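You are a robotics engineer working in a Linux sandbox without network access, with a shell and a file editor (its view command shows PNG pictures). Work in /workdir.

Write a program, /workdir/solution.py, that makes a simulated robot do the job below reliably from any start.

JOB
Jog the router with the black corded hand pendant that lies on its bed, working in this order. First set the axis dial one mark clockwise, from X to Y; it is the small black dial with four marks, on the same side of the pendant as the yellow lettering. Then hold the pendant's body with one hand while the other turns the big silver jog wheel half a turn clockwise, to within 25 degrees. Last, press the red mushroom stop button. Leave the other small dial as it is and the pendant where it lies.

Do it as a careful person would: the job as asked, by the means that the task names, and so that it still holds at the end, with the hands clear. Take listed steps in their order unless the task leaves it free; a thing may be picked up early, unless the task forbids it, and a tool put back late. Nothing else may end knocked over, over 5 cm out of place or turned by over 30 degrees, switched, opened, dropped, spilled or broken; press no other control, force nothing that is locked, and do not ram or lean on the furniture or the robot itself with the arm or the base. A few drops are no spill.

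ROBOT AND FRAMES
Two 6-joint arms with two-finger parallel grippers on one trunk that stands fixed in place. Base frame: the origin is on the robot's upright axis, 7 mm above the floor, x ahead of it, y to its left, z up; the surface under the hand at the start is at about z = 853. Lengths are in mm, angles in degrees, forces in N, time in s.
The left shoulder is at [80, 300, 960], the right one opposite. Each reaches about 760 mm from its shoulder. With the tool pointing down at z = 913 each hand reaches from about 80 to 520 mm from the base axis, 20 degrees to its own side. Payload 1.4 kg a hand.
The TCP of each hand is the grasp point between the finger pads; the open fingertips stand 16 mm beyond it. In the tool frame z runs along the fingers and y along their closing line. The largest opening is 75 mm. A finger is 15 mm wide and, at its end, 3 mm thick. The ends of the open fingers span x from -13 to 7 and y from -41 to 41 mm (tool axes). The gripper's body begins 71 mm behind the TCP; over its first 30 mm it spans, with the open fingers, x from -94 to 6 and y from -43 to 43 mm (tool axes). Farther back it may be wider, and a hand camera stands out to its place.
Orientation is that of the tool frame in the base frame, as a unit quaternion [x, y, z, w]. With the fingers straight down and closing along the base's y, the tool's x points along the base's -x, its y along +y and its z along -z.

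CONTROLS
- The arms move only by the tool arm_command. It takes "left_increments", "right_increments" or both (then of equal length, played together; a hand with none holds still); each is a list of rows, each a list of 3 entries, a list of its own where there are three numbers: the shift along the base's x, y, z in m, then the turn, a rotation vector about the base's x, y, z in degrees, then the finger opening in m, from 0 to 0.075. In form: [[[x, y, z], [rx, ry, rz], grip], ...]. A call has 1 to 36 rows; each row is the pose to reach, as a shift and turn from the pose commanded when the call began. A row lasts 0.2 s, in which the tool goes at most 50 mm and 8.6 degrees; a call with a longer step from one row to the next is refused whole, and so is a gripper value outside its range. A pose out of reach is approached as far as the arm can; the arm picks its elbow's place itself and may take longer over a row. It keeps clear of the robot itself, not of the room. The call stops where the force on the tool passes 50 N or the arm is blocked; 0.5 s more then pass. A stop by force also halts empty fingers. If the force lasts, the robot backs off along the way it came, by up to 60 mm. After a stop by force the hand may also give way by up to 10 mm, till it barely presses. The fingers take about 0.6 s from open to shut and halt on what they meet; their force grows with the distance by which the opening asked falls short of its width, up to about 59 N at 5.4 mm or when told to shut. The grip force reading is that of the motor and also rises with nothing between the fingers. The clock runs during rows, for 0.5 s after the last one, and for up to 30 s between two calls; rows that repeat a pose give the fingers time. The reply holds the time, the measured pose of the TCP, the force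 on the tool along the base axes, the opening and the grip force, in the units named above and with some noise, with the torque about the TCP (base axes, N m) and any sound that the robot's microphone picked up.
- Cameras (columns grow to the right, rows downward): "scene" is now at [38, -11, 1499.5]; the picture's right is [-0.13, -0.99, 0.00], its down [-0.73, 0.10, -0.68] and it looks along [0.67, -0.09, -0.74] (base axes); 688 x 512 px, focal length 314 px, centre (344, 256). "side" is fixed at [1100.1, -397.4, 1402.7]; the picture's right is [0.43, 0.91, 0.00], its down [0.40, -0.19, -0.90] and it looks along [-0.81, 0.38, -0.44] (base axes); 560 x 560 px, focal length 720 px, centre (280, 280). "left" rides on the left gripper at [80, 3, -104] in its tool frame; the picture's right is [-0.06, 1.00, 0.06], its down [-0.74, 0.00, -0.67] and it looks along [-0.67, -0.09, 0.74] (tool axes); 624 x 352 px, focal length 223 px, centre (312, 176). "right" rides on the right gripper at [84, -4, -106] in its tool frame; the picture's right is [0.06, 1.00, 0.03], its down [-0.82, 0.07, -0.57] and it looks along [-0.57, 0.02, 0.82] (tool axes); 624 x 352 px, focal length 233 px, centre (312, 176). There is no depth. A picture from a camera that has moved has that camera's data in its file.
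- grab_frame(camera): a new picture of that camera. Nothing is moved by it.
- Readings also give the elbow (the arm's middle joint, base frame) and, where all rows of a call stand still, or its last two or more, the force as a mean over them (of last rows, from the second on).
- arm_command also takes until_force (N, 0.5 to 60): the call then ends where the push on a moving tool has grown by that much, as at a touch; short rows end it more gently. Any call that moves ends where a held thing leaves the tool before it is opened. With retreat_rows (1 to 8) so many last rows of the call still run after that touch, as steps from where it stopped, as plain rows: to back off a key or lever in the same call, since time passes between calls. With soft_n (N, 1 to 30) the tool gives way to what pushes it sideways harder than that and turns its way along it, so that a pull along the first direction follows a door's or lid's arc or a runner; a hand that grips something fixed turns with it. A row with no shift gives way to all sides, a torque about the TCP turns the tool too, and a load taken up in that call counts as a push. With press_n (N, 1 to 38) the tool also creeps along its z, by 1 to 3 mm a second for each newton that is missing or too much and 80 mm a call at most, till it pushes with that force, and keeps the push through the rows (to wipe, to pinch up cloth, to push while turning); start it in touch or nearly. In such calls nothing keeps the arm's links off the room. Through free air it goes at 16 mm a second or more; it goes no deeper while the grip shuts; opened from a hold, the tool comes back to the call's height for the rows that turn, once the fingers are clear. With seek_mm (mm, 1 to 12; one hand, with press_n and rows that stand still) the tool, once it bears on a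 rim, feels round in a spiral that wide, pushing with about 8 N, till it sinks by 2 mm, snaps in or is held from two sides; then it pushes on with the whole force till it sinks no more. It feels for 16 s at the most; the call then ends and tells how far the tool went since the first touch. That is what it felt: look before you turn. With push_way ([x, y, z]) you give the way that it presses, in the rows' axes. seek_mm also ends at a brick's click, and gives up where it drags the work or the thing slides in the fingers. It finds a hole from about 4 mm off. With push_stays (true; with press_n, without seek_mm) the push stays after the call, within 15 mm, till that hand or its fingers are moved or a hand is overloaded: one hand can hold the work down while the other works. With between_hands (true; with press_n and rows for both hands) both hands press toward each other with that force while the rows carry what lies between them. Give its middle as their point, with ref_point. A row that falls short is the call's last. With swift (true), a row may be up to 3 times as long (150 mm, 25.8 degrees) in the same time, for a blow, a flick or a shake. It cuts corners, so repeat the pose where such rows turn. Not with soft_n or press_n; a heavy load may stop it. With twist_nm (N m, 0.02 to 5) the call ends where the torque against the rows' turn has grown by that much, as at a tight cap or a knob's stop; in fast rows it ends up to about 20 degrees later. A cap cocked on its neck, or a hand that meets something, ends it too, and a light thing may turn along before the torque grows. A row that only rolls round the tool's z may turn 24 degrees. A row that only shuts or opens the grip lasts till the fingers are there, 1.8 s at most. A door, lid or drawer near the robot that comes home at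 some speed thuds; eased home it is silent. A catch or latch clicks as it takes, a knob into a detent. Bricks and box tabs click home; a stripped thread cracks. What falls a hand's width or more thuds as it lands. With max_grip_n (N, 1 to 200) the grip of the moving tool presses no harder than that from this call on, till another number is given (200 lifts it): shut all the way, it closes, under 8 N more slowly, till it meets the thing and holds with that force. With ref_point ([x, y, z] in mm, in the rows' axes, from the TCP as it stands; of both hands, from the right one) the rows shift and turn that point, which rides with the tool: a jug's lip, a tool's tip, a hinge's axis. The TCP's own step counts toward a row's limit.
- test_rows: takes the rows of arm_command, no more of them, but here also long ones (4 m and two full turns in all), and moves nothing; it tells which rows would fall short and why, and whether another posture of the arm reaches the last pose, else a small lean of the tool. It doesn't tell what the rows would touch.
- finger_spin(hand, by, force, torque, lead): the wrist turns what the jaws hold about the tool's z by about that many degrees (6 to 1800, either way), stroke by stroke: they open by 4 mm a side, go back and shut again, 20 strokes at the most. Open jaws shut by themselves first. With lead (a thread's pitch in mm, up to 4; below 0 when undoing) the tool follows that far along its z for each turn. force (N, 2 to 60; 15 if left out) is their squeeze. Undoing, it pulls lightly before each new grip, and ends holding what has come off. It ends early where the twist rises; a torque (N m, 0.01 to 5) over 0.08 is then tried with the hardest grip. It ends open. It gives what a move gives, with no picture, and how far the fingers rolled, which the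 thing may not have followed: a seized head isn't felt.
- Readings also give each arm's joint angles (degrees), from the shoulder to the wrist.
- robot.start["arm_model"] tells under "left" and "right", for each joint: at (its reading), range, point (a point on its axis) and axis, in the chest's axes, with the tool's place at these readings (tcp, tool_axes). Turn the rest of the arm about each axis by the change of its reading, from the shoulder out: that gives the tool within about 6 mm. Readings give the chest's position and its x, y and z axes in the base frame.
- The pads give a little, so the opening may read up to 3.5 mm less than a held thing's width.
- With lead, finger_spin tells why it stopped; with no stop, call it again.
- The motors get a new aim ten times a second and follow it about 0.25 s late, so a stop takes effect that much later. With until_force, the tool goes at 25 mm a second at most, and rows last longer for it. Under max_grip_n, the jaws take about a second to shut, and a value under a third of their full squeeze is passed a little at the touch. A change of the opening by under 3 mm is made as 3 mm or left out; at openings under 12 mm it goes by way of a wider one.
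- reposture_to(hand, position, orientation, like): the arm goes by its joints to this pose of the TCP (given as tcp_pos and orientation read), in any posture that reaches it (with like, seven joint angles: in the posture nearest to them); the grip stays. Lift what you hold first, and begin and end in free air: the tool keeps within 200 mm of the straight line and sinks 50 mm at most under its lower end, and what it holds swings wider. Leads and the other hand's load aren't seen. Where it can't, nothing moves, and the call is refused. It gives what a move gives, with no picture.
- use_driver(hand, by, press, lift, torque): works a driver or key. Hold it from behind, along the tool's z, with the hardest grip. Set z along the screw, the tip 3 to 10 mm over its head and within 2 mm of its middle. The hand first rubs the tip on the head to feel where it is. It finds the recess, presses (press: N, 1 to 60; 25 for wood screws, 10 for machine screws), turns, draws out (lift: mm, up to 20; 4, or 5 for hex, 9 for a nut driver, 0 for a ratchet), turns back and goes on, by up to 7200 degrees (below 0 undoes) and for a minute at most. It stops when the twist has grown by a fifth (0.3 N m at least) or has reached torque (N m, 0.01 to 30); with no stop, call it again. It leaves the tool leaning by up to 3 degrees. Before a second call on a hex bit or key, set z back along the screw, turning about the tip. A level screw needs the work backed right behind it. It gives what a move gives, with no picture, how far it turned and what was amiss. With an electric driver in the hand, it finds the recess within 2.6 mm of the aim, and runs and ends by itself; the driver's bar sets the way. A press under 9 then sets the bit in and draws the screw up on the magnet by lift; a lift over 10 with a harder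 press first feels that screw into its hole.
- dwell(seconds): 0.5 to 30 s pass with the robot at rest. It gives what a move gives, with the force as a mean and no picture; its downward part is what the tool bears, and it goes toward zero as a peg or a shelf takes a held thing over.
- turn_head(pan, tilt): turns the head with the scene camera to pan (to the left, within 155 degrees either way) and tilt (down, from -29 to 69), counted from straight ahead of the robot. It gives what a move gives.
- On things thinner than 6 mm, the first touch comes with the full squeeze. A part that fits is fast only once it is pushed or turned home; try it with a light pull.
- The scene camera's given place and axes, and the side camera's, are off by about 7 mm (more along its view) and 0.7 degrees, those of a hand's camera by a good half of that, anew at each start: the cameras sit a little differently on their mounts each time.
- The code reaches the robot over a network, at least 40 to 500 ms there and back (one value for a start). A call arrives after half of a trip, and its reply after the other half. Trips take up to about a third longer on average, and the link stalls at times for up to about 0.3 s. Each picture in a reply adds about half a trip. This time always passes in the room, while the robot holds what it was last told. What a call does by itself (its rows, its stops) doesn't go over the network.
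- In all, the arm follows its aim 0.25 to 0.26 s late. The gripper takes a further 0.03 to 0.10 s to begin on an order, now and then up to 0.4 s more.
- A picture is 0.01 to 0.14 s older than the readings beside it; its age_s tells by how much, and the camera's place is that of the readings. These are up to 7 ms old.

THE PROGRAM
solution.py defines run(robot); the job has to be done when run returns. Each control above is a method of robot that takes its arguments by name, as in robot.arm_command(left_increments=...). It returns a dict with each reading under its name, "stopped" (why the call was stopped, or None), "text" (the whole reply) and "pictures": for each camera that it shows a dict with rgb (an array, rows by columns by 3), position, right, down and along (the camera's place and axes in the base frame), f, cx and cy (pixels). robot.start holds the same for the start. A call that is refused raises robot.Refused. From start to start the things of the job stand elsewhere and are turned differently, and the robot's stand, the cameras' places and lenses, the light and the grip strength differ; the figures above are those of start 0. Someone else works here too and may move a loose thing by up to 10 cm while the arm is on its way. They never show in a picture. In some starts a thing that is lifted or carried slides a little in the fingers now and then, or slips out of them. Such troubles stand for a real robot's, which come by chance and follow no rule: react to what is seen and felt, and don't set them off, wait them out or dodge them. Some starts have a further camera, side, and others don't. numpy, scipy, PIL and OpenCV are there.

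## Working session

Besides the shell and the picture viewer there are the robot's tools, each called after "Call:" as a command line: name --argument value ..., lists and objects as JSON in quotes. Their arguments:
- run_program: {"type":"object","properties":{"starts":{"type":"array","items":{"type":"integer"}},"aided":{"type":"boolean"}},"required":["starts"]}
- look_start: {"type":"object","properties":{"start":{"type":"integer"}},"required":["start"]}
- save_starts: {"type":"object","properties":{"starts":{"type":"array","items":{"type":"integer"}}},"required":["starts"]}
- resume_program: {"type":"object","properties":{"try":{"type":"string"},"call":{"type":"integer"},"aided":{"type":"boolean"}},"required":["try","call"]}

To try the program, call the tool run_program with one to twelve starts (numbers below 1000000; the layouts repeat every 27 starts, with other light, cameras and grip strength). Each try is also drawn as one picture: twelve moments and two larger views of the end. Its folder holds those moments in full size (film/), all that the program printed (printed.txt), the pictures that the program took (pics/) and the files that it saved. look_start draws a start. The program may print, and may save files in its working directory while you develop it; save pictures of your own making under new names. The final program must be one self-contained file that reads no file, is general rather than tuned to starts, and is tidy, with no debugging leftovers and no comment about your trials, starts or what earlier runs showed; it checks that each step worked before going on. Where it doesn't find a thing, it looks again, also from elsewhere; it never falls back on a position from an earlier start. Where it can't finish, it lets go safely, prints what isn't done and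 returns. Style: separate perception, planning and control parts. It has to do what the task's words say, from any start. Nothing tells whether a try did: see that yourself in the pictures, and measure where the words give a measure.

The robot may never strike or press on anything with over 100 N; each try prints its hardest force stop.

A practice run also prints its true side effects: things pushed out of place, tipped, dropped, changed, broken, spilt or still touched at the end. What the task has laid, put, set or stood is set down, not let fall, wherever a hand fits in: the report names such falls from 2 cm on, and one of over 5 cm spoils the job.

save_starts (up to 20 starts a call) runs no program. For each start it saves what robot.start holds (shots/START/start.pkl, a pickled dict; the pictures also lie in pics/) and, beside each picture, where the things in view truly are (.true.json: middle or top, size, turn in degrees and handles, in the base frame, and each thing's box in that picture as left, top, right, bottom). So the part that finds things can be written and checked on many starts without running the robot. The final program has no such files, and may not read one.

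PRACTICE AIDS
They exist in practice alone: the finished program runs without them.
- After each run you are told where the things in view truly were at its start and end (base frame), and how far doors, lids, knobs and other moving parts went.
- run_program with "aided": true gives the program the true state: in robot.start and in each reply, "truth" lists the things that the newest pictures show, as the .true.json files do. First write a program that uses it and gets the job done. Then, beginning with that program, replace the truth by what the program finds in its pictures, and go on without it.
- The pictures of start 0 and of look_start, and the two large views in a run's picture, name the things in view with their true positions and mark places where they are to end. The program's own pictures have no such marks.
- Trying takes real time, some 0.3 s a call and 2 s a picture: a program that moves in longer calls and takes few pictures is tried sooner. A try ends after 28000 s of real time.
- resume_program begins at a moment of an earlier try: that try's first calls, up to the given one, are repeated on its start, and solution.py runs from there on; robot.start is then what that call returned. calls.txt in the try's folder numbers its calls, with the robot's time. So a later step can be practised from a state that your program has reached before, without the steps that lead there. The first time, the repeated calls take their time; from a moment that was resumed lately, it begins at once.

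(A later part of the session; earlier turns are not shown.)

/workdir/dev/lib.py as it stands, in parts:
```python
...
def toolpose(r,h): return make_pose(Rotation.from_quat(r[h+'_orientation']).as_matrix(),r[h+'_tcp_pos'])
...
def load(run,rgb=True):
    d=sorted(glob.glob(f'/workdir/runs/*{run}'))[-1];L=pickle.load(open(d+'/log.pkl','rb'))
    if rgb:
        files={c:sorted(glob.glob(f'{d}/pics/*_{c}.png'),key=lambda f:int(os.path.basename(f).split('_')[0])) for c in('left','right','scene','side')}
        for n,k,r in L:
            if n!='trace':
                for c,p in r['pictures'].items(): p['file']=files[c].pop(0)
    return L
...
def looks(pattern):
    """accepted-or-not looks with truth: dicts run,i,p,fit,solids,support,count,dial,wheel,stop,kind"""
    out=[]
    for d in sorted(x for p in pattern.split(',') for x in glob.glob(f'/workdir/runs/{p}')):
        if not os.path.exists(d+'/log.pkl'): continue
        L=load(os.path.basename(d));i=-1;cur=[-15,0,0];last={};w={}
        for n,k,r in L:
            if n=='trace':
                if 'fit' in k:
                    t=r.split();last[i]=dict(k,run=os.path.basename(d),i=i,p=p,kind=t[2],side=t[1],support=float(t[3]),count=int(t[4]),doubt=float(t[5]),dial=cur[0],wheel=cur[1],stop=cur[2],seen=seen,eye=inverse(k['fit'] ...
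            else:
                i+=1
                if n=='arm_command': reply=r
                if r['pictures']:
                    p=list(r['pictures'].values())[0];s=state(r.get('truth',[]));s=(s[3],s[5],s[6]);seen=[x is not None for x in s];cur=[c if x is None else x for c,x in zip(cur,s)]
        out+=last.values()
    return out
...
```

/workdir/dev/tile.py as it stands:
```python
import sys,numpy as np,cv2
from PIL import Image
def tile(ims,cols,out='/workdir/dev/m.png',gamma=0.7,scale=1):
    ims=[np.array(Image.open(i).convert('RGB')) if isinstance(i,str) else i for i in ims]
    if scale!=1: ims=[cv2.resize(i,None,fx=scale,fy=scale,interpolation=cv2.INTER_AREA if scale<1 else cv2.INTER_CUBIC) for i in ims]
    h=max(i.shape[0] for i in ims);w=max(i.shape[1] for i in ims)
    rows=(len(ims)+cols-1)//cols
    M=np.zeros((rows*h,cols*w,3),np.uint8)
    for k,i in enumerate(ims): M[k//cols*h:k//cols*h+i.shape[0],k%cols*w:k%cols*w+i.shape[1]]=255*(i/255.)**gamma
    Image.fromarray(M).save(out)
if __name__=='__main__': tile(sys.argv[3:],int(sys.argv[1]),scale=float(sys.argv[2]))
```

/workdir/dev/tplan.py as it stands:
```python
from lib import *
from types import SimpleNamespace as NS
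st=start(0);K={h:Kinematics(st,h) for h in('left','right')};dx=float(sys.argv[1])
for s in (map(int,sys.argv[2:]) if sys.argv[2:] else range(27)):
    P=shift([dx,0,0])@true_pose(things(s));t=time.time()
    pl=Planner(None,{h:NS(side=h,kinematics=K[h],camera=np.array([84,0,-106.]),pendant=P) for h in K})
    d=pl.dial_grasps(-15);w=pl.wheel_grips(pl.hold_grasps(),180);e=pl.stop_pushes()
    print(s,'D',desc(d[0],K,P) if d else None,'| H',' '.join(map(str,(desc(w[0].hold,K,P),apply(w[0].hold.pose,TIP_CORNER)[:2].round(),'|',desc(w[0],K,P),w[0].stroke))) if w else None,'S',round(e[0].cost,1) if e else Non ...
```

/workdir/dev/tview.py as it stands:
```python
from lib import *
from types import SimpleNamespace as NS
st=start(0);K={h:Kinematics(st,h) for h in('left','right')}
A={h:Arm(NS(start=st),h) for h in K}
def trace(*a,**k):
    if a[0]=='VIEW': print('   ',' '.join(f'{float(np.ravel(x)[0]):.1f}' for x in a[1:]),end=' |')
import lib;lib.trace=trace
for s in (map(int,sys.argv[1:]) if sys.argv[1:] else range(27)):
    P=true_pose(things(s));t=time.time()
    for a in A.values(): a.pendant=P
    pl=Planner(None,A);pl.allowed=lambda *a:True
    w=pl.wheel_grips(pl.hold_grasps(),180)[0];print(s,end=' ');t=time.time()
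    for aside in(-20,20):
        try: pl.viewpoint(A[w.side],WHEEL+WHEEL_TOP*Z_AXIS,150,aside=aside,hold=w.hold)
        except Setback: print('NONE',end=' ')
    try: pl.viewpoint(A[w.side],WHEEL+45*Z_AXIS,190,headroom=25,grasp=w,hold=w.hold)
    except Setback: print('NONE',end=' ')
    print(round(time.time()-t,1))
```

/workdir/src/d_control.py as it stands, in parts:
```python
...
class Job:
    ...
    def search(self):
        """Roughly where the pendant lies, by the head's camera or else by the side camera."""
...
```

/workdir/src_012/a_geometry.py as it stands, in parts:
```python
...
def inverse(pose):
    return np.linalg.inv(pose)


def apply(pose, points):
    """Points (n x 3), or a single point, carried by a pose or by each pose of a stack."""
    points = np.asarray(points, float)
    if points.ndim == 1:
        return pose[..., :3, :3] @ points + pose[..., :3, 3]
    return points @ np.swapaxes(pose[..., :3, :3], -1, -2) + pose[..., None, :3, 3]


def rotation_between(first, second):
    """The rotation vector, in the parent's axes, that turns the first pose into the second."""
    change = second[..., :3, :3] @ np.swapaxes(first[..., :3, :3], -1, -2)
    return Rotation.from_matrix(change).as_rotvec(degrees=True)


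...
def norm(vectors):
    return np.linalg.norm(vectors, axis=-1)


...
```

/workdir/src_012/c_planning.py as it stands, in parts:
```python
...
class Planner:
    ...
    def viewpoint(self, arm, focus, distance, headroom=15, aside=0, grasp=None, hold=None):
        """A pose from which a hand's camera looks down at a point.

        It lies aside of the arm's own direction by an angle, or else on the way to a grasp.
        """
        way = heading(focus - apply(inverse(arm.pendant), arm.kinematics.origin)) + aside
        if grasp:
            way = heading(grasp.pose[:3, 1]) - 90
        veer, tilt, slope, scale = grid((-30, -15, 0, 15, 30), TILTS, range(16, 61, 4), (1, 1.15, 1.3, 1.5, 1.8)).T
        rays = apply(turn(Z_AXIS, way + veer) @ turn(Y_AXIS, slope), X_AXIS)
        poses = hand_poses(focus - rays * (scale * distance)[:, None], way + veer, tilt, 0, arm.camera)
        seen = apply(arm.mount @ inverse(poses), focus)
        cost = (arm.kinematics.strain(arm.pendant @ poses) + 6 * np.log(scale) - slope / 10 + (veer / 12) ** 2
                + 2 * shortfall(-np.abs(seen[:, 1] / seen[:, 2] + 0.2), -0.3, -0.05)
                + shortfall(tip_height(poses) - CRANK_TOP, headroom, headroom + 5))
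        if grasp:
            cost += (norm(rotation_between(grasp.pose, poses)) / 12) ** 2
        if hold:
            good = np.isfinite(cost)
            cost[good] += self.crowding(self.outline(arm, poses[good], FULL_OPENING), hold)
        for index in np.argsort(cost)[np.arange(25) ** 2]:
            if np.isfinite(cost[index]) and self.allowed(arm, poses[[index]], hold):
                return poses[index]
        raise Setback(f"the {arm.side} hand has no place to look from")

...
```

```bash
cd /workdir && sed -i 's/grid((-30, -15, 0, 15, 30), TILTS, range(16, 61, 4)/grid(range(-60, 61, 15), TILTS, range(16, 61, 4)/' src/c_planning.py && grep -n "range(-60" src/c_planning.py && grep -n "range(7)" src/d_control.py && cd dev && python3 tview.py 8 19 15 && cd .. && python3 dev/build.py dev
```

```text
280:        veer, tilt, slope, scale = grid(range(-60, 61, 15), TILTS, range(16, 61, 4), (1, 1.15, 1.3, 1.5, 1.8)).T
406:        for count in range(7):
8     6.3 -15.0 36.0 20.0 1.8 0.1 |    23.1 -45.0 40.0 32.0 1.3 6.7 |    2.1 0.0 44.0 20.0 1.8 0.3 |0.4
19     12.4 30.0 56.0 16.0 1.0 3.7 |    5.6 0.0 56.0 16.0 1.0 3.1 |    3.6 0.0 60.0 16.0 1.5 0.5 |0.2
15     -0.1 0.0 36.0 28.0 1.5 0.0 |    2.9 -15.0 28.0 28.0 1.8 0.1 |    1.4 0.0 48.0 20.0 1.5 0.5 |0.4
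dev 1341 lines
```

Call:
run_program --starts '[5,12,14,16,17,18,19,20,21,23,25,26]' --aided true

```text
start 5: the program ran to its end; ended at 263 s after 138 calls; force stops 0; side effects: none; picture: runs/013_start5/film.png
truly, at the start (base frame, mm): axis selector dial middle [590.0, 28.0, 910.0], turned to -15.0 degrees (shut -45.0, open 45.0); jog pendant middle [600.0, 12.0, 880.0], turned -30.0 degrees; jog wheel middle [572.0, -35.0, 910.0], turned to -0.0 degrees (shut 0.0, open 360.0); emergency stop button middle [626.0, 58.0, 919.0], slid to 0.0 (shut 0.0, open 4.0); pendant cord middle [627.0, 135.0, 812.0]; step selector dial middle [618.0, 11.0, 910.0], turned to 0.0 degrees (shut -35.0, open 35.0)
truly, at the end (base frame, mm): axis selector dial middle [590.0, 24.0, 910.0], turned to 15.0 degrees (shut -45.0, open 45.0); jog pendant middle [600.0, 8.0, 880.0], turned -30.0 degrees; jog wheel middle [572.0, -40.0, 910.0], turned to 177.8 degrees (shut 0.0, open 360.0); emergency stop button middle [626.0, 54.0, 914.0], slid to 4.5 (shut 0.0, open 4.0); pendant cord middle [629.0, 134.0, 811.0]; step selector dial middle [618.0, 7.0, 910.0], turned to -0.0 degrees (shut -35.0, open 35.0)
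truly, parts that move: axis selector dial turns from -45 (shut) to 45 (open) degrees: -15 at the start, -15.1 to 16.5 on the way, 15 at the end; jog wheel turns from 0 (shut) to 360 (open) degrees: -0 at the start, -0 to 177.8 on the way, 177.8 at the end; emergency stop button slides from 0 (shut) to 4 (open) mm: 0 at the start, 0 to 4.5 on the way, 4.5 at the end; step selector dial turns from -35 (shut) to 35 (open) degrees: 0 at the start, 0 to 0 on the way, -0 at the end; wooden clamp knob turns from -180 (shut) to 1800 (open) degrees: -128 at the start, -128 to -128 on the way, -128 at the end; wooden clamp arm turns from 0 (shut) to 80 (open) degrees: 0 at the start, 0 to 0 on the way, 0 at the end; primary mouse button slides from 0 (shut) to 2 (open) mm: -0 at the start, -0 to -0 on the way, -0 at the end; brush skirt slides from 0 (shut) to 30 (open) mm: -0 at the start, -0 to -0 on the way, -0 at the end
Done: axis dial at Y, wheel turned by 176 degrees, stop button pressed.

start 12: the program ran to its end; ended at 259 s after 167 calls; force stops 0; side effects: none; picture: runs/013_start12/film.png
truly, at the start (base frame, mm): axis selector dial middle [580.0, -130.0, 899.0], turned to -15.0 degrees (shut -45.0, open 45.0); jog pendant middle [596.0, -121.0, 869.0], turned 57.0 degrees; jog wheel middle [642.0, -151.0, 899.0], turned to -0.0 degrees (shut 0.0, open 360.0); emergency stop button middle [552.0, -92.0, 908.0], slid to 0.0 (shut 0.0, open 4.0); step selector dial middle [598.0, -102.0, 899.0], turned to -0.0 degrees (shut -35.0, open 35.0); pendant cord middle [707.0, 59.0, 802.0]; computer mouse middle [776.0, -117.0, 868.0], turned -13.0 degrees; brass setting block middle [768.0, 83.0, 860.0], turned -97.0 degrees; secondary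 mouse button middle [799.0, -136.0, 872.0], slid to -0.0 (shut 0.0, open 2.0); scroll wheel middle [802.0, -123.0, 872.0], turned to 0.0 degrees (shut 0.0, open 360.0)
truly, at the end (base frame, mm): axis selector dial middle [581.0, -130.0, 899.0], turned to 15.0 degrees (shut -45.0, open 45.0); jog pendant middle [597.0, -121.0, 869.0], turned 57.0 degrees; jog wheel middle [644.0, -151.0, 899.0], turned to 180.3 degrees (shut 0.0, open 360.0); emergency stop button middle [553.0, -93.0, 903.0], slid to 4.5 (shut 0.0, open 4.0); step selector dial middle [599.0, -102.0, 899.0], turned to -0.0 degrees (shut -35.0, open 35.0); computer mouse middle [776.0, -117.0, 868.0], turned -13.0 degrees; pendant cord middle [707.0, 60.0, 801.0]
truly, parts that move: axis selector dial turns from -45 (shut) to 45 (open) degrees: -15 at the start, -16.1 to 16.1 on the way, 15 at the end; jog wheel turns from 0 (shut) to 360 (open) degrees: -0 at the start, -0 to 180.3 on the way, 180.3 at the end; emergency stop button slides from 0 (shut) to 4 (open) mm: 0 at the start, 0 to 4.5 on the way, 4.5 at the end; step selector dial turns from -35 (shut) to 35 (open) degrees: -0 at the start, -0 to -0 on the way, -0 at the end; secondary mouse button slides from 0 (shut) to 2 (open) mm: -0 at the start, -0 to -0 on the way, -0 at the end; scroll wheel turns from 0 (shut) to 360 (open) degrees: 0 at the start, 0 to 0 on the way, 0 at the end; wooden clamp knob turns from -180 (shut) to 1800 (open) degrees: -128 at the start, -128 to -128 on the way, -128 at the end; primary mouse button slides from 0 (shut) to 2 (open) mm: -0 at the start, -0 to -0 on the way, -0 at the end
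Done: axis dial at Y, wheel turned by 180 degrees, stop button pressed.

start 14: the program ran to its end; ended at 254 s after 168 calls; force stops 0; side effects: none; picture: runs/013_start14/film.png
truly, at the start (base frame, mm): axis selector dial middle [567.0, 32.0, 908.0], turned to -15.0 degrees (shut -45.0, open 45.0); jog pendant middle [583.0, 41.0, 878.0], turned 56.0 degrees; jog wheel middle [629.0, 11.0, 908.0], turned to -0.0 degrees (shut 0.0, open 360.0); emergency stop button middle [539.0, 71.0, 917.0], slid to 0.0 (shut 0.0, open 4.0); step selector dial middle [585.0, 60.0, 908.0], turned to -0.0 degrees (shut -35.0, open 35.0); pendant cord middle [713.0, 219.0, 800.0]; brass setting block middle [819.0, 249.0, 868.0], turned -89.0 degrees
truly, at the end (base frame, mm): axis selector dial middle [567.0, 33.0, 908.0], turned to 15.0 degrees (shut -45.0, open 45.0); jog pendant middle [584.0, 42.0, 878.0], turned 56.0 degrees; jog wheel middle [630.0, 11.0, 908.0], turned to 187.5 degrees (shut 0.0, open 360.0); emergency stop button middle [540.0, 71.0, 912.0], slid to 4.5 (shut 0.0, open 4.0); step selector dial middle [586.0, 61.0, 908.0], turned to -0.0 degrees (shut -35.0, open 35.0); pendant cord middle [714.0, 219.0, 800.0]
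truly, parts that move: axis selector dial turns from -45 (shut) to 45 (open) degrees: -15 at the start, -15 to 15.1 on the way, 15 at the end; jog wheel turns from 0 (shut) to 360 (open) degrees: -0 at the start, -0 to 187.5 on the way, 187.5 at the end; emergency stop button slides from 0 (shut) to 4 (open) mm: 0 at the start, 0 to 4.5 on the way, 4.5 at the end; step selector dial turns from -35 (shut) to 35 (open) degrees: -0 at the start, -0 to -0 on the way, -0 at the end; wooden clamp knob turns from -180 (shut) to 1800 (open) degrees: -128 at the start, -128 to -128 on the way, -128 at the end; wooden clamp arm turns from 0 (shut) to 80 (open) degrees: 0 at the start, 0 to 0 on the way, 0 at the end; brush skirt slides from 0 (shut) to 30 (open) mm: -0 at the start, -0 to -0 on the way, -0 at the end; spindle head slides from -70 (shut) to 75 (open) mm: -0 at the start, -0 to -0 on the way, -0 at the end
Done: axis dial at Y, wheel turned by 182 degrees, stop button pressed.

start 16: the program ran to its end; ended at 251 s after 146 calls; force stops 0; side effects: none; picture: runs/013_start16/film.png
truly, at the start (base frame, mm): axis selector dial middle [518.0, -16.0, 910.0], turned to -15.0 degrees (shut -45.0, open 45.0); jog pendant middle [534.0, -25.0, 880.0], turned -1.0 degrees; jog wheel middle [534.0, -80.0, 909.0], turned to 0.0 degrees (shut 0.0, open 360.0); emergency stop button middle [535.0, 28.0, 918.0], slid to 0.0 (shut 0.0, open 4.0); pendant cord middle [567.0, 109.0, 823.0]; step selector dial middle [551.0, -16.0, 910.0], turned to 0.0 degrees (shut -35.0, open 35.0); brass setting block middle [752.0, 174.0, 870.0], turned -94.0 degrees; seat slat middle [661.0, -635.0, 866.0], turned -5.0 degrees
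truly, at the end (base frame, mm): axis selector dial middle [516.0, -16.0, 910.0], turned to 15.0 degrees (shut -45.0, open 45.0); jog pendant middle [533.0, -25.0, 880.0], turned -1.0 degrees; jog wheel middle [532.0, -81.0, 909.0], turned to 177.9 degrees (shut 0.0, open 360.0); emergency stop button middle [534.0, 28.0, 914.0], slid to 4.5 (shut 0.0, open 4.0); pendant cord middle [566.0, 109.0, 823.0]; step selector dial middle [549.0, -17.0, 910.0], turned to -0.0 degrees (shut -35.0, open 35.0); brass setting block middle [752.0, 174.0, 870.0], turned -94.0 degrees
truly, parts that move: axis selector dial turns from -45 (shut) to 45 (open) degrees: -15 at the start, -15 to 15 on the way, 15 at the end; jog wheel turns from 0 (shut) to 360 (open) degrees: 0 at the start, 0 to 177.9 on the way, 177.9 at the end; emergency stop button slides from 0 (shut) to 4 (open) mm: 0 at the start, 0 to 4.5 on the way, 4.5 at the end; step selector dial turns from -35 (shut) to 35 (open) degrees: 0 at the start, 0 to 0 on the way, -0 at the end; wooden clamp knob turns from -180 (shut) to 1800 (open) degrees: -128 at the start, -128 to -128 on the way, -128 at the end; secondary mouse button slides from 0 (shut) to 2 (open) mm: -0 at the start, -0 to -0 on the way, -0 at the end; wooden clamp arm turns from 0 (shut) to 80 (open) degrees: 0 at the start, 0 to 0 on the way, 0 at the end; scroll wheel turns from 0 (shut) to 360 (open) degrees: 0 at the start, 0 to 0 on the way, 0 at the end
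Done: axis dial at Y, wheel turned by 174 degrees, stop button pressed.

start 17: the program ran to its end; ended at 240 s after 136 calls; force stops 0; side effects: none; picture: runs/013_start17/film.png
truly, at the start (base frame, mm): axis selector dial middle [606.0, 11.0, 910.0], turned to -15.0 degrees (shut -45.0, open 45.0); jog pendant middle [596.0, -5.0, 880.0], turned -97.0 degrees; jog wheel middle [541.0, 2.0, 910.0], turned to -0.0 degrees (shut 0.0, open 360.0); emergency stop button middle [648.0, -11.0, 919.0], slid to 0.0 (shut 0.0, open 4.0); pendant cord middle [528.0, 267.0, 801.0]; brass setting block middle [712.0, 307.0, 872.0], turned -83.0 degrees; step selector dial middle [602.0, -22.0, 910.0], turned to 0.0 degrees (shut -35.0, open 35.0); computer mouse middle [738.0, 95.0, 879.0], turned 12.0 degrees; primary mouse button middle [762.0, 113.0, 883.0], slid to -0.0 (shut 0.0, open 2.0); scroll wheel middle [764.0, 101.0, 883.0], turned to 0.0 degrees (shut 0.0, open 360.0); wooden clamp knob middle [787.0, 157.0, 924.0], turned to -128.0 degrees (shut -180.0, open 1800.0); secondary mouse button middle [767.0, 88.0, 883.0], slid to -0.0 (shut 0.0, open 2.0); wooden clamp arm middle [813.0, 157.0, 879.0], turned to 0.0 degrees (shut 0.0, open 80.0)
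truly, at the end (base frame, mm): axis selector dial middle [608.0, 5.0, 910.0], turned to 15.0 degrees (shut -45.0, open 45.0); jog pendant middle [598.0, -11.0, 880.0], turned -94.0 degrees; jog wheel middle [542.0, -7.0, 910.0], turned to 180.8 degrees (shut 0.0, open 360.0); emergency stop button middle [650.0, -15.0, 915.0], slid to 4.5 (shut 0.0, open 4.0); pendant cord middle [528.0, 262.0, 802.0]; brass setting block middle [712.0, 307.0, 872.0], turned -83.0 degrees; step selector dial middle [605.0, -28.0, 910.0], turned to -0.0 degrees (shut -35.0, open 35.0); computer mouse middle [738.0, 95.0, 879.0], turned 12.0 degrees; wooden clamp knob middle [787.0, 157.0, 924.0], turned to -128.0 degrees (shut -180.0, open 1800.0); primary mouse button middle [762.0, 113.0, 883.0], slid to -0.0 (shut 0.0, open 2.0); scroll wheel middle [764.0, 101.0, 883.0], turned to 0.0 degrees (shut 0.0, open 360.0); secondary mouse button middle [767.0, 88.0, 883.0], slid to -0.0 (shut 0.0, open 2.0)
truly, parts that move: axis selector dial turns from -45 (shut) to 45 (open) degrees: -15 at the start, -15 to 15.6 on the way, 15 at the end; jog wheel turns from 0 (shut) to 360 (open) degrees: -0 at the start, -0 to 180.8 on the way, 180.8 at the end; emergency stop button slides from 0 (shut) to 4 (open) mm: 0 at the start, 0 to 4.5 on the way, 4.5 at the end; step selector dial turns from -35 (shut) to 35 (open) degrees: 0 at the start, 0 to 0 on the way, -0 at the end; primary mouse button slides from 0 (shut) to 2 (open) mm: -0 at the start, -0 to -0 on the way, -0 at the end; scroll wheel turns from 0 (shut) to 360 (open) degrees: 0 at the start, 0 to 0 on the way, 0 at the end; wooden clamp knob turns from -180 (shut) to 1800 (open) degrees: -128 at the start, -128 to -128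 on the way, -128 at the end; secondary mouse button slides from 0 (shut) to 2 (open) mm: -0 at the start, -0 to -0 on the way, -0 at the end
Done: axis dial at Y, wheel turned by 174 degrees, stop button pressed.

start 18: the program ran to its end; ended at 241 s after 141 calls; force stops 0; side effects: none; picture: runs/013_start18/film.png
truly, at the start (base frame, mm): axis selector dial middle [582.0, -110.0, 905.0], turned to -15.0 degrees (shut -45.0, open 45.0); jog pendant middle [576.0, -127.0, 875.0], turned -81.0 degrees; jog wheel middle [522.0, -136.0, 905.0], turned to 0.0 degrees (shut 0.0, open 360.0); emergency stop button middle [628.0, -120.0, 913.0], slid to 0.0 (shut 0.0, open 4.0); step selector dial middle [587.0, -142.0, 905.0], turned to 0.0 degrees (shut -35.0, open 35.0); pendant cord middle [589.0, 83.0, 807.0]
truly, at the end (base frame, mm): axis selector dial middle [583.0, -110.0, 905.0], turned to 15.0 degrees (shut -45.0, open 45.0); jog pendant middle [577.0, -127.0, 875.0], turned -82.0 degrees; jog wheel middle [522.0, -135.0, 905.0], turned to 176.6 degrees (shut 0.0, open 360.0); emergency stop button middle [629.0, -120.0, 909.0], slid to 4.5 (shut 0.0, open 4.0); step selector dial middle [588.0, -143.0, 905.0], turned to 0.0 degrees (shut -35.0, open 35.0); pendant cord middle [590.0, 85.0, 805.0]
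truly, parts that move: axis selector dial turns from -45 (shut) to 45 (open) degrees: -15 at the start, -15 to 17.3 on the way, 15 at the end; jog wheel turns from 0 (shut) to 360 (open) degrees: 0 at the start, 0 to 176.6 on the way, 176.6 at the end; emergency stop button slides from 0 (shut) to 4 (open) mm: 0 at the start, 0 to 4.5 on the way, 4.5 at the end; step selector dial turns from -35 (shut) to 35 (open) degrees: 0 at the start, 0 to 0 on the way, 0 at the end; wooden clamp knob turns from -180 (shut) to 1800 (open) degrees: -128 at the start, -128 to -128 on the way, -128 at the end; wooden clamp arm turns from 0 (shut) to 80 (open) degrees: 0 at the start, 0 to 0 on the way, 0 at the end; primary mouse button slides from 0 (shut) to 2 (open) mm: -0 at the start, -0 to -0 on the way, -0 at the end; spindle head slides from -70 (shut) to 75 (open) mm: -0 at the start, -0 to -0 on the way, -0 at the end
Done: axis dial at Y, wheel turned by 180 degrees, stop button pressed.

start 19: the program ran to its end; ended at 314 s after 228 calls; force stops 0; side effects: none; picture: runs/013_start19/film.png
truly, at the start (base frame, mm): axis selector dial middle [586.0, -55.0, 917.0], turned to -15.0 degrees (shut -45.0, open 45.0); jog pendant middle [597.0, -39.0, 887.0], turned 84.0 degrees; jog wheel middle [652.0, -45.0, 917.0], turned to -0.0 degrees (shut 0.0, open 360.0); emergency stop button middle [545.0, -33.0, 926.0], slid to 0.0 (shut 0.0, open 4.0); pendant cord middle [708.0, 172.0, 800.0]; step selector dial middle [590.0, -22.0, 917.0], turned to -0.0 degrees (shut -35.0, open 35.0); brass setting block middle [767.0, 175.0, 877.0], turned -91.0 degrees
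truly, at the end (base frame, mm): axis selector dial middle [585.0, -60.0, 917.0], turned to 15.0 degrees (shut -45.0, open 45.0); jog pendant middle [596.0, -44.0, 887.0], turned 83.0 degrees; jog wheel middle [651.0, -51.0, 917.0], turned to 176.6 degrees (shut 0.0, open 360.0); emergency stop button middle [543.0, -38.0, 921.0], slid to 4.5 (shut 0.0, open 4.0); step selector dial middle [589.0, -27.0, 917.0], turned to 0.0 degrees (shut -35.0, open 35.0); pendant cord middle [707.0, 171.0, 800.0]; brass setting block middle [767.0, 175.0, 877.0], turned -91.0 degrees
truly, parts that move: axis selector dial turns from -45 (shut) to 45 (open) degrees: -15 at the start, -15 to 15 on the way, 15 at the end; jog wheel turns from 0 (shut) to 360 (open) degrees: -0 at the start, -0 to 176.6 on the way, 176.6 at the end; emergency stop button slides from 0 (shut) to 4 (open) mm: 0 at the start, 0 to 4.5 on the way, 4.5 at the end; step selector dial turns from -35 (shut) to 35 (open) degrees: -0 at the start, -0 to -0 on the way, 0 at the end; wooden clamp knob turns from -180 (shut) to 1800 (open) degrees: -128 at the start, -128 to -128 on the way, -128 at the end; wooden clamp arm turns from 0 (shut) to 80 (open) degrees: 0 at the start, 0 to 0 on the way, 0 at the end; secondary mouse button slides from 0 (shut) to 2 (open) mm: -0 at the start, -0 to -0 on the way, -0 at the end; brush skirt slides from 0 (shut) to 30 (open) mm: -0 at the start, -0 to -0 on the way, -0 at the end
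Done: axis dial at Y, wheel turned by 176 degrees, stop button pressed.

start 20: the program ran to its end; ended at 253 s after 172 calls; force stops 0; side effects: none; picture: runs/013_start20/film.png
truly, at the start (base frame, mm): axis selector dial middle [546.0, -21.0, 901.0], turned to -15.0 degrees (shut -45.0, open 45.0); jog pendant middle [561.0, -11.0, 871.0], turned 62.0 degrees; jog wheel middle [610.0, -36.0, 901.0], turned to 0.0 degrees (shut 0.0, open 360.0); emergency stop button middle [515.0, 14.0, 909.0], slid to 0.0 (shut 0.0, open 4.0); pendant cord middle [653.0, 207.0, 810.0]; brass setting block middle [726.0, 295.0, 862.0], turned -83.0 degrees; step selector dial middle [561.0, 8.0, 901.0], turned to 0.0 degrees (shut -35.0, open 35.0); computer mouse middle [752.0, 86.0, 869.0], turned -4.0 degrees; wooden clamp knob middle [801.0, 145.0, 914.0], turned to -128.0 degrees (shut -180.0, open 1800.0); primary mouse button middle [780.0, 96.0, 873.0], slid to -0.0 (shut 0.0, open 2.0); scroll wheel middle [779.0, 84.0, 873.0], turned to 0.0 degrees (shut 0.0, open 360.0); secondary mouse button middle [778.0, 71.0, 873.0], slid to -0.0 (shut 0.0, open 2.0)
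truly, at the end (base frame, mm): axis selector dial middle [550.0, -16.0, 901.0], turned to 15.0 degrees (shut -45.0, open 45.0); jog pendant middle [566.0, -6.0, 871.0], turned 61.0 degrees; jog wheel middle [614.0, -33.0, 901.0], turned to 183.4 degrees (shut 0.0, open 360.0); emergency stop button middle [520.0, 20.0, 905.0], slid to 4.5 (shut 0.0, open 4.0); pendant cord middle [653.0, 207.0, 810.0]; step selector dial middle [566.0, 12.0, 901.0], turned to -0.0 degrees (shut -35.0, open 35.0); brass setting block middle [726.0, 295.0, 862.0], turned -83.0 degrees; computer mouse middle [752.0, 86.0, 869.0], turned -4.0 degrees; wooden clamp knob middle [801.0, 145.0, 914.0], turned to -128.0 degrees (shut -180.0, open 1800.0)
truly, parts that move: axis selector dial turns from -45 (shut) to 45 (open) degrees: -15 at the start, -15 to 15 on the way, 15 at the end; jog wheel turns from 0 (shut) to 360 (open) degrees: 0 at the start, 0 to 183.4 on the way, 183.4 at the end; emergency stop button slides from 0 (shut) to 4 (open) mm: 0 at the start, 0 to 4.5 on the way, 4.5 at the end; step selector dial turns from -35 (shut) to 35 (open) degrees: 0 at the start, 0 to 0 on the way, -0 at the end; wooden clamp knob turns from -180 (shut) to 1800 (open) degrees: -128 at the start, -128 to -128 on the way, -128 at the end; primary mouse button slides from 0 (shut) to 2 (open) mm: -0 at the start, -0 to -0 on the way, -0 at the end; scroll wheel turns from 0 (shut) to 360 (open) degrees: 0 at the start, 0 to 0 on the way, 0 at the end; secondary mouse button slides from 0 (shut) to 2 (open) mm: -0 at the start, -0 to -0 on the way, -0 at the end
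Done: axis dial at Y, wheel turned by 182 degrees, stop button pressed.

start 21: the program ran to its end; ended at 269 s after 186 calls; force stops 0; side effects: none; picture: runs/013_start21/film.png
truly, at the start (base frame, mm): axis selector dial middle [502.0, 58.0, 900.0], turned to -15.0 degrees (shut -45.0, open 45.0); jog pendant middle [515.0, 71.0, 870.0], turned 73.0 degrees; jog wheel middle [568.0, 55.0, 900.0], turned to 0.0 degrees (shut 0.0, open 360.0); emergency stop button middle [465.0, 86.0, 908.0], slid to 0.0 (shut 0.0, open 4.0); step selector dial middle [512.0, 89.0, 900.0], turned to -0.0 degrees (shut -35.0, open 35.0); pendant cord middle [656.0, 259.0, 789.0]; brass setting block middle [738.0, 278.0, 861.0], turned -86.0 degrees; wooden clamp knob middle [806.0, 124.0, 913.0], turned to -128.0 degrees (shut -180.0, open 1800.0)
truly, at the end (base frame, mm): axis selector dial middle [502.0, 57.0, 900.0], turned to 15.0 degrees (shut -45.0, open 45.0); jog pendant middle [515.0, 70.0, 870.0], turned 73.0 degrees; jog wheel middle [569.0, 54.0, 900.0], turned to 182.0 degrees (shut 0.0, open 360.0); emergency stop button middle [465.0, 85.0, 904.0], slid to 4.5 (shut 0.0, open 4.0); step selector dial middle [512.0, 88.0, 900.0], turned to -0.0 degrees (shut -35.0, open 35.0); pendant cord middle [656.0, 259.0, 789.0]; brass setting block middle [738.0, 278.0, 861.0], turned -86.0 degrees
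truly, parts that move: axis selector dial turns from -45 (shut) to 45 (open) degrees: -15 at the start, -15 to 17.2 on the way, 15 at the end; jog wheel turns from 0 (shut) to 360 (open) degrees: 0 at the start, -0.3 to 182 on the way, 182 at the end; emergency stop button slides from 0 (shut) to 4 (open) mm: 0 at the start, 0 to 4.5 on the way, 4.5 at the end; step selector dial turns from -35 (shut) to 35 (open) degrees: -0 at the start, -0 to -0 on the way, -0 at the end; wooden clamp knob turns from -180 (shut) to 1800 (open) degrees: -128 at the start, -128 to -128 on the way, -128 at the end; wooden clamp arm turns from 0 (shut) to 80 (open) degrees: 0 at the start, 0 to 0 on the way, 0 at the end; secondary mouse button slides from 0 (shut) to 2 (open) mm: -0 at the start, -0 to -0 on the way, -0 at the end; spindle head slides from -70 (shut) to 75 (open) mm: -0 at the start, -0 to -0 on the way, -0 at the end
Done: axis dial at Y, wheel turned by 180 degrees, stop button pressed.

start 23: the program ran to its end; ended at 200 s after 123 calls; force stops 0; side effects: none; picture: runs/013_start23/film.png
truly, at the start (base frame, mm): axis selector dial middle [591.0, 65.0, 910.0], turned to -15.0 degrees (shut -45.0, open 45.0); jog pendant middle [606.0, 54.0, 880.0], turned -7.0 degrees; jog wheel middle [600.0, 0.0, 910.0], turned to -0.0 degrees (shut 0.0, open 360.0); emergency stop button middle [613.0, 106.0, 918.0], slid to 0.0 (shut 0.0, open 4.0); pendant cord middle [614.0, 190.0, 821.0]; step selector dial middle [624.0, 61.0, 910.0], turned to 0.0 degrees (shut -35.0, open 35.0); brass setting block middle [784.0, 271.0, 871.0], turned -86.0 degrees
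truly, at the end (base frame, mm): axis selector dial middle [597.0, 65.0, 910.0], turned to 15.0 degrees (shut -45.0, open 45.0); jog pendant middle [613.0, 55.0, 880.0], turned -5.0 degrees; jog wheel middle [608.0, -1.0, 910.0], turned to 177.7 degrees (shut 0.0, open 360.0); emergency stop button middle [618.0, 107.0, 914.0], slid to 4.5 (shut 0.0, open 4.0); pendant cord middle [618.0, 190.0, 821.0]; step selector dial middle [630.0, 62.0, 910.0], turned to 0.0 degrees (shut -35.0, open 35.0); brass setting block middle [784.0, 271.0, 871.0], turned -86.0 degrees
truly, parts that move: axis selector dial turns from -45 (shut) to 45 (open) degrees: -15 at the start, -15 to 16.4 on the way, 15 at the end; jog wheel turns from 0 (shut) to 360 (open) degrees: -0 at the start, -0.2 to 177.7 on the way, 177.7 at the end; emergency stop button slides from 0 (shut) to 4 (open) mm: 0 at the start, 0 to 4.5 on the way, 4.5 at the end; step selector dial turns from -35 (shut) to 35 (open) degrees: 0 at the start, 0 to 0 on the way, 0 at the end; secondary mouse button slides from 0 (shut) to 2 (open) mm: -0 at the start, -0 to -0 on the way, -0 at the end; scroll wheel turns from 0 (shut) to 360 (open) degrees: 0 at the start, 0 to 0 on the way, 0 at the end; primary mouse button slides from 0 (shut) to 2 (open) mm: -0 at the start, -0 to -0 on the way, -0 at the end; wooden clamp knob turns from -180 (shut) to 1800 (open) degrees: -128 at the start, -128 to -128 on the way, -128 at the end
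Done: axis dial at Y, wheel turned by 176 degrees, stop button pressed.

start 25: the program ran to its end; ended at 251 s after 170 calls; force stops 0; side effects: none; picture: runs/013_start25/film.png
truly, at the start (base frame, mm): axis selector dial middle [571.0, -20.0, 911.0], turned to -15.0 degrees (shut -45.0, open 45.0); jog pendant middle [572.0, -39.0, 881.0], turned -61.0 degrees; jog wheel middle [524.0, -65.0, 911.0], turned to -0.0 degrees (shut 0.0, open 360.0); emergency stop button middle [618.0, -13.0, 920.0], slid to 0.0 (shut 0.0, open 4.0); pendant cord middle [564.0, 123.0, 808.0]; step selector dial middle [587.0, -49.0, 911.0], turned to 0.0 degrees (shut -35.0, open 35.0); computer mouse middle [729.0, -115.0, 880.0], turned -41.0 degrees; secondary mouse button middle [741.0, -142.0, 884.0], slid to -0.0 (shut 0.0, open 2.0); scroll wheel middle [750.0, -133.0, 884.0], turned to 0.0 degrees (shut 0.0, open 360.0); primary mouse button middle [758.0, -123.0, 884.0], slid to -0.0 (shut 0.0, open 2.0); brass setting block middle [765.0, 124.0, 873.0], turned -97.0 degrees
truly, at the end (base frame, mm): axis selector dial middle [574.0, -26.0, 911.0], turned to 15.0 degrees (shut -45.0, open 45.0); jog pendant middle [575.0, -44.0, 881.0], turned -58.0 degrees; jog wheel middle [528.0, -74.0, 911.0], turned to 180.2 degrees (shut 0.0, open 360.0); emergency stop button middle [620.0, -17.0, 916.0], slid to 4.5 (shut 0.0, open 4.0); pendant cord middle [566.0, 120.0, 807.0]; step selector dial middle [591.0, -54.0, 911.0], turned to 0.0 degrees (shut -35.0, open 35.0); secondary mouse button middle [741.0, -142.0, 884.0], slid to -0.0 (shut 0.0, open 2.0); computer mouse middle [729.0, -115.0, 880.0], turned -41.0 degrees; scroll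 wheel middle [750.0, -133.0, 884.0], turned to 0.0 degrees (shut 0.0, open 360.0); primary mouse button middle [758.0, -123.0, 884.0], slid to -0.0 (shut 0.0, open 2.0); brass setting block middle [765.0, 124.0, 873.0], turned -97.0 degrees
truly, parts that move: axis selector dial turns from -45 (shut) to 45 (open) degrees: -15 at the start, -15 to 15.8 on the way, 15 at the end; jog wheel turns from 0 (shut) to 360 (open) degrees: -0 at the start, -1.8 to 180.2 on the way, 180.2 at the end; emergency stop button slides from 0 (shut) to 4 (open) mm: 0 at the start, 0 to 4.5 on the way, 4.5 at the end; step selector dial turns from -35 (shut) to 35 (open) degrees: 0 at the start, 0 to 0 on the way, 0 at the end; secondary mouse button slides from 0 (shut) to 2 (open) mm: -0 at the start, -0 to -0 on the way, -0 at the end; scroll wheel turns from 0 (shut) to 360 (open) degrees: 0 at the start, 0 to 0 on the way, 0 at the end; primary mouse button slides from 0 (shut) to 2 (open) mm: -0 at the start, -0 to -0 on the way, -0 at the end; wooden clamp knob turns from -180 (shut) to 1800 (open) degrees: -128 at the start, -128 to -128 on the way, -128 at the end
Done: axis dial at Y, wheel turned by 180 degrees, stop button pressed.

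start 26: the program ran to its end; ended at 298 s after 152 calls; force stops 0; side effects: none; picture: runs/013_start26/film.png
truly, at the start (base frame, mm): axis selector dial middle [617.0, 23.0, 916.0], turned to -15.0 degrees (shut -45.0, open 45.0); jog pendant middle [605.0, 37.0, 886.0], turned 159.0 degrees; jog wheel middle [624.0, 88.0, 916.0], turned to 0.0 degrees (shut 0.0, open 360.0); emergency stop button middle [586.0, -13.0, 924.0], slid to 0.0 (shut 0.0, open 4.0); pendant cord middle [649.0, 311.0, 729.0]; step selector dial middle [586.0, 34.0, 916.0], turned to 0.0 degrees (shut -35.0, open 35.0); brass setting block middle [714.0, 280.0, 876.0], turned -85.0 degrees
truly, at the end (base frame, mm): axis selector dial middle [620.0, 23.0, 916.0], turned to 15.0 degrees (shut -45.0, open 45.0); jog pendant middle [608.0, 37.0, 886.0], turned 159.0 degrees; jog wheel middle [628.0, 89.0, 916.0], turned to 178.1 degrees (shut 0.0, open 360.0); emergency stop button middle [589.0, -13.0, 920.0], slid to 4.5 (shut 0.0, open 4.0); step selector dial middle [589.0, 34.0, 916.0], turned to -0.0 degrees (shut -35.0, open 35.0); brass setting block middle [714.0, 280.0, 876.0], turned -85.0 degrees; pendant cord middle [649.0, 311.0, 728.0]
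truly, parts that move: axis selector dial turns from -45 (shut) to 45 (open) degrees: -15 at the start, -15 to 15 on the way, 15 at the end; jog wheel turns from 0 (shut) to 360 (open) degrees: 0 at the start, -0.1 to 178.1 on the way, 178.1 at the end; emergency stop button slides from 0 (shut) to 4 (open) mm: 0 at the start, 0 to 4.5 on the way, 4.5 at the end; step selector dial turns from -35 (shut) to 35 (open) degrees: 0 at the start, 0 to 0 on the way, -0 at the end; wooden clamp knob turns from -180 (shut) to 1800 (open) degrees: -128 at the start, -128 to -128 on the way, -128 at the end; wooden clamp arm turns from 0 (shut) to 80 (open) degrees: 0 at the start, 0 to 0 on the way, 0 at the end; secondary mouse button slides from 0 (shut) to 2 (open) mm: -0 at the start, -0 to -0 on the way, -0 at the end; brush skirt slides from 0 (shut) to 30 (open) mm: -0 at the start, -0 to -0 on the way, -0 at the end
Done: axis dial at Y, wheel turned by 184 degrees, stop button pressed.
```

```bash
cd /workdir/dev && cat > summ.py <<'E'
from lib import *
for d in sorted(x for p in sys.argv[1].split(',') for x in glob.glob(f'/workdir/runs/{p}')):
    if not os.path.exists(d+'/log.pkl'): continue
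    L=load(os.path.basename(d),False);T=[r for n,k,r in L if n=='trace']
    R=[t.split() for t in T if t.startswith('REACH')]
    lat=[float(re.search(r'\] (\S+) \[',t).group(1)) for t in T if t.startswith('press') and re.search(r'\] (\S+) \[',t)]
    print(os.path.basename(d),' '.join(f'{r[1][0]}{float(r[2]):.0f}/t{float(r[4]):.0f}' for r in R),'| press',[t.split()[1] for t in T if t.startswith('press')][-1:],max(map(abs,lat),default=-1),[t[5:] for t in T if t.startswith('stop')],'| W',[t[8:].replace('.0','') for t in T if t.startswith('WHEEL =')],'S',sum(t.startswith('SETB') for t in T))
E
python3 summ.py '011*,012*,013*'; python3 tplan.py 0 3 10 17 18 25 6 5
```

```text
011_start1 l19/t64 l72/t52 r46/t66 l0/t44 | press ['6'] -1 ['86.1 68.2'] | W ['2 4', '178 178'] S 0
011_start10 r7/t20 r72/t20 l46/t66 r0/t28 | press ['3'] -1 ['78.4 62.9'] | W ['0 0', '174 168'] S 0
011_start24 r19/t64 l72/t48 r46/t68 l43/t44 r46/t68 l43/t44 r46/t68 l72/t48 r46/t68 l43/t44 r46/t68 l0/t52 | press ['21'] -1 ['84.8 69.5'] | W ['0 352', '88 88', '110 110', '144 144', '146 148', '172 168'] S 4
011_start7 r19/t48 r9/t45 l46/t52 r0/t44 | press ['3'] -1 ['90.8 77.3'] | W ['2 4', '182 184'] S 0
011_start8 l7/t36 r72/t56 l46/t44 l0/t20 | press ['3'] -1 ['80.4 67.8'] | W ['0 0', '184 184'] S 0
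012_start11 r19/t60 l9/t51 r46/t56 l0/t60 | press ['6'] -1 ['85.3 69.4'] | W ['2 4', '180 180'] S 0
012_start12 r7/t45 l72/t48 r46/t62 l72/t48 r0/t32 | press ['6'] -1 ['90.2 76.1'] | W ['2 2', '176 176'] S 1
012_start13 r7/t29 r72/t52 l46/t48 r0/t20 | press ['21'] -1 ['78.8 69.2'] | W ['-2 358', '174 174'] S 0
012_start14 l7/t40 l72/t44 l72/t44 l43/t52 r46/t60 l43/t52 l0/t32 | press ['3'] -1 ['82.7 66.7'] | W ['2 2', '180 180'] S 3
012_start15 r7/t44 r72/t52 l46/t52 r0/t32 | press ['21'] -1 ['87.6 71.7'] | W ['2 2', '182 188'] S 0
012_start2 l7/t24 l72/t52 r46/t44 l0/t16 | press ['6'] -1 ['78.7 65.9'] | W ['4 6', '178 174'] S 0
012_start4 r19/t56 l72/t48 r46/t48 l0/t36 | press ['3'] -1 ['85.5 72.2'] | W ['4 4', '180 180'] S 0
012_start5 l19/t44 l9/t49 r46/t48 l0/t48 r0/t60 l0/t44 | press ['21'] -1 ['91.0 80.2'] | W ['2 4', '176 176'] S 2
012_start6 l7/t32 r9/t45 l46/t16 l0/t36 | press ['3'] -1 ['72.6 69.6'] | W ['-2 358', '182 184'] S 0
012_start9 l7/t44 l72/t48 r46/t44 l0/t36 | press ['21'] -1 ['83.2 66.7'] | W ['2 2', '176 176'] S 0
013_start12 r7/t45 l72/t48 r46/t56 r0/t32 | press ['9'] 1.0 ['88.3 72.7'] | W ['2 4', '182 176'] S 0
013_start14 l7/t40 l72/t44 r46/t62 l0/t32 | press ['3'] 1.8 ['83.3 66.7'] | W ['-4 348', '178 188'] S 0
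013_start16 r7/t48 l72/t52 r46/t32 l0/t36 | press ['6'] 1.2 ['86.9 72.3'] | W ['2 2', '176 176'] S 0
013_start17 l7/t48 r0/t52 l46/t62 r0/t56 | press ['3'] 0.1 ['83.5 72.3'] | W ['4 4', '178 178'] S 0
013_start18 r7/t40 l0/t60 r46/t56 r0/t44 | press ['3'] 1.9 ['73.5 65.7'] | W ['-2 358', '178 180'] S 0
013_start19 r7/t45 l72/t56 r46/t62 r0/t36 | press ['6'] 1.1 ['85.5 66.6'] | W ['0 0', '176 172'] S 0
013_start20 l7/t40 l72/t44 r46/t56 r0/t36 | press ['6'] 0.6 ['91.0 78.6'] | W ['0 2', '182 182'] S 0
013_start21 l7/t28 l72/t48 r46/t62 l0/t16 | press ['6'] 0.7 ['79.6 64.2'] | W ['-2 358', '178 178'] S 0
013_start23 l19/t48 l9/t40 r46/t56 l0/t44 | press ['6'] 0.3 ['84.9 71.8'] | W ['2 2', '178 180'] S 0
013_start25 r7/t44 l9/t56 r46/t32 r46/t32 l0/t56 | press ['3'] 0.0 ['81.7 70.7'] | W ['0 0', '-2 356', '180 180'] S 0
013_start26 l19/t48 r72/t52 l46/t52 l0/t48 | press ['6'] 0.9 ['83.0 71.6'] | W ['-2 358', '182 184'] S 0
013_start5 l19/t44 l9/t49 r46/t48 l0/t48 | press ['20'] 1.9 ['91.3 78.7'] | W ['0 2', '176 176'] S 0
3 D r w7 c8.9 t42 b105 l24 e35 | H r w0 c21.1 t52 b160 l0 e48 [27. 40.] | l w46 c22.0 t62 b90 l0 e58 45 S 4.5 0.5
10 D r w7 c0.1 t20 b105 l0 e58 | H r w9 c11.2 t52 b170 l0 e30 [ -0. 106.] | l w46 c11.2 t48 b50 l0 e66 60 S 2.0 1.6
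17 D l w7 c1.5 t48 b99 l-6 e42 | H r w0 c20.5 t48 b160 l0 e53 [ 27. -10.] | l w46 c23.1 t62 b50 l0 e87 30 S 4.8 0.7
18 D r w7 c0.4 t40 b105 l0 e61 | H l w0 c22.0 t60 b40 l0 e45 [-27.  50.] | r w46 c22.8 t62 b170 l0 e57 45 S 3.5 0.9
25 D r w7 c0.5 t44 b105 l0 e54 | H l w9 c12.2 t56 b10 l0 e35 [  0. 106.] | r w46 c12.0 t32 b120 l0 e51 60 S 4.5 1.0
6 D l w7 c0.2 t32 b105 l0 e61 | H r w9 c7.4 t49 b-180 l10 e46 [ -0. 106.] | l w46 c7.0 t16 b115 l0 e56 60 S 2.8 1.6
5 D l w19 c1.5 t48 b15 l0 e57 | H l w9 c7.5 t49 b0 l-10 e45 [  0. 106.] | r w46 c7.5 t44 b85 l0 e50 60 S 3.9 0.8
```

View /workdir/runs/013_start17/film.png

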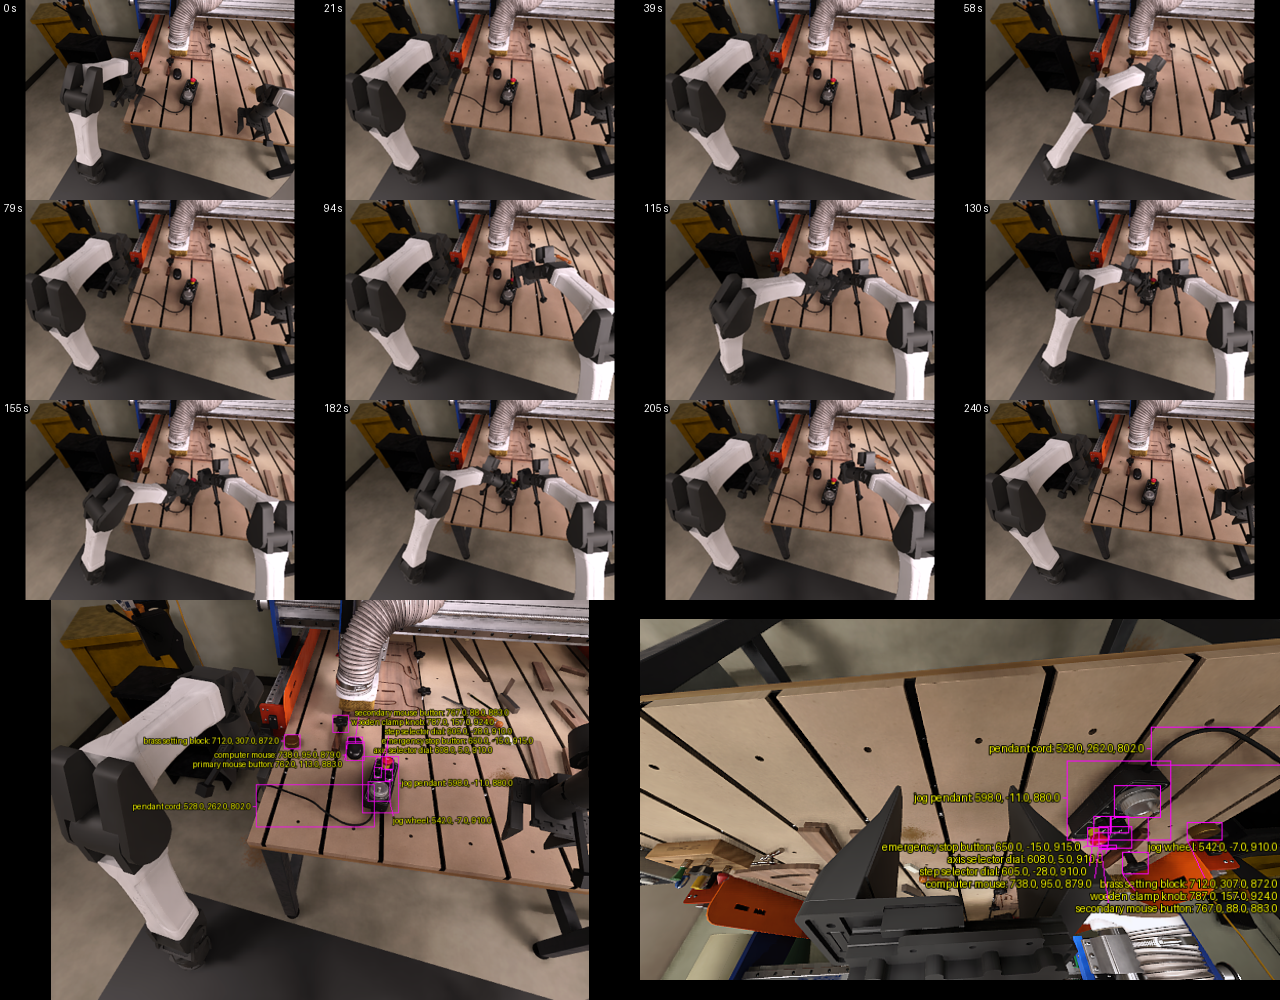

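```bash
cd /workdir/dev && cat > drift.py <<'E'
from lib import *
from collections import defaultdict
Ls=looks(sys.argv[1]);D=defaultdict(list)
for l in Ls:
    if l['support']>45 and l['doubt']<1.8 and l['count']>45: D[l['run'],l['side']].append(toolpose(l['reply'],l['side'])@inverse(l['mount'])@l['fit'])
out=[]
for k,P in D.items():
    P=np.array(P);d=apply(P,(0,0,40))-apply(P[0],(0,0,40));out.append((round(norm(d[:,:2]).max()),round(np.abs(d[:,2]).max()),round(np.abs(rotation_between(P[0],P)[:,2]).max())))
print(sorted(out))
import collections
for kind in('close','fine','rough'):
    s=np.array([[l['support'],l['count'],l['doubt']] for l in Ls if l['kind']==kind]);print(kind,len(s),np.percentile(s,[0,1,5,50,95,99,100],axis=0).T)
E
python3 drift.py '011*,012*,013*'
```

```text
[(3, 1, 1), (3, 2, 1), (3, 3, 1), (4, 2, 2), (4, 4, 1), (4, 4, 1), (4, 5, 1), (5, 3, 1), (5, 3, 2), (5, 4, 0), (5, 4, 1), (5, 5, 1), (5, 5, 2), (5, 7, 1), (6, 2, 2), (6, 4, 1), (6, 4, 2), (6, 5, 1), (6, 5, 2), (6, 5, 5), (6, 8, 2), (6, 8, 2), (6, 11, 2), (7, 2, 4), (7, 3, 1), (7, 5, 2), (7, 5, 2), (7, 6, 3), (8, 2, 2), (8, 5, 1), (8, 8, 3), (9, 2, 2), (9, 2, 5), (9, 3, 1), (9, 6, 1), (9, 6, 1), (9, 7, 6), (9, 9, 2), (10, 3, 2), (10, 7, 2), (10, 8, 1), (10, 8, 2), (10, 8, 3), (10, 11, 2), (11, 5, 3), (11, 7, 2), (12, 3, 3), (12, 4, 1), (12, 6, 2), (12, 8, 6), (14, 6, 3), (15, 2, 2), (15, 4, 3), (16, 5, 1)]
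close 1138 [[ 30.9  37.9  44.7  66.4  84.7  87.5  92.3]
 [ 53.   65.7  84.8 161.  267.  301.  346. ]
 [  0.2   0.2   0.2   0.4   0.7   0.8   1.2]]
fine 509 [[ 64.3  66.   70.8  83.   91.4  94.7  95.8]
 [ 85.  105.2 129.4 195.  278.  303.4 326. ]
 [  0.2   0.2   0.3   0.5   1.    1.2   1.5]]
rough 68 [[ 45.9  48.9  54.1  69.8  92.5  93.9  94.9]
 [ 32.   58.8  80.8 161.5 241.6 295.  299. ]
 [  0.2   0.2   0.3   0.5   1.3   3.    3.9]]
```

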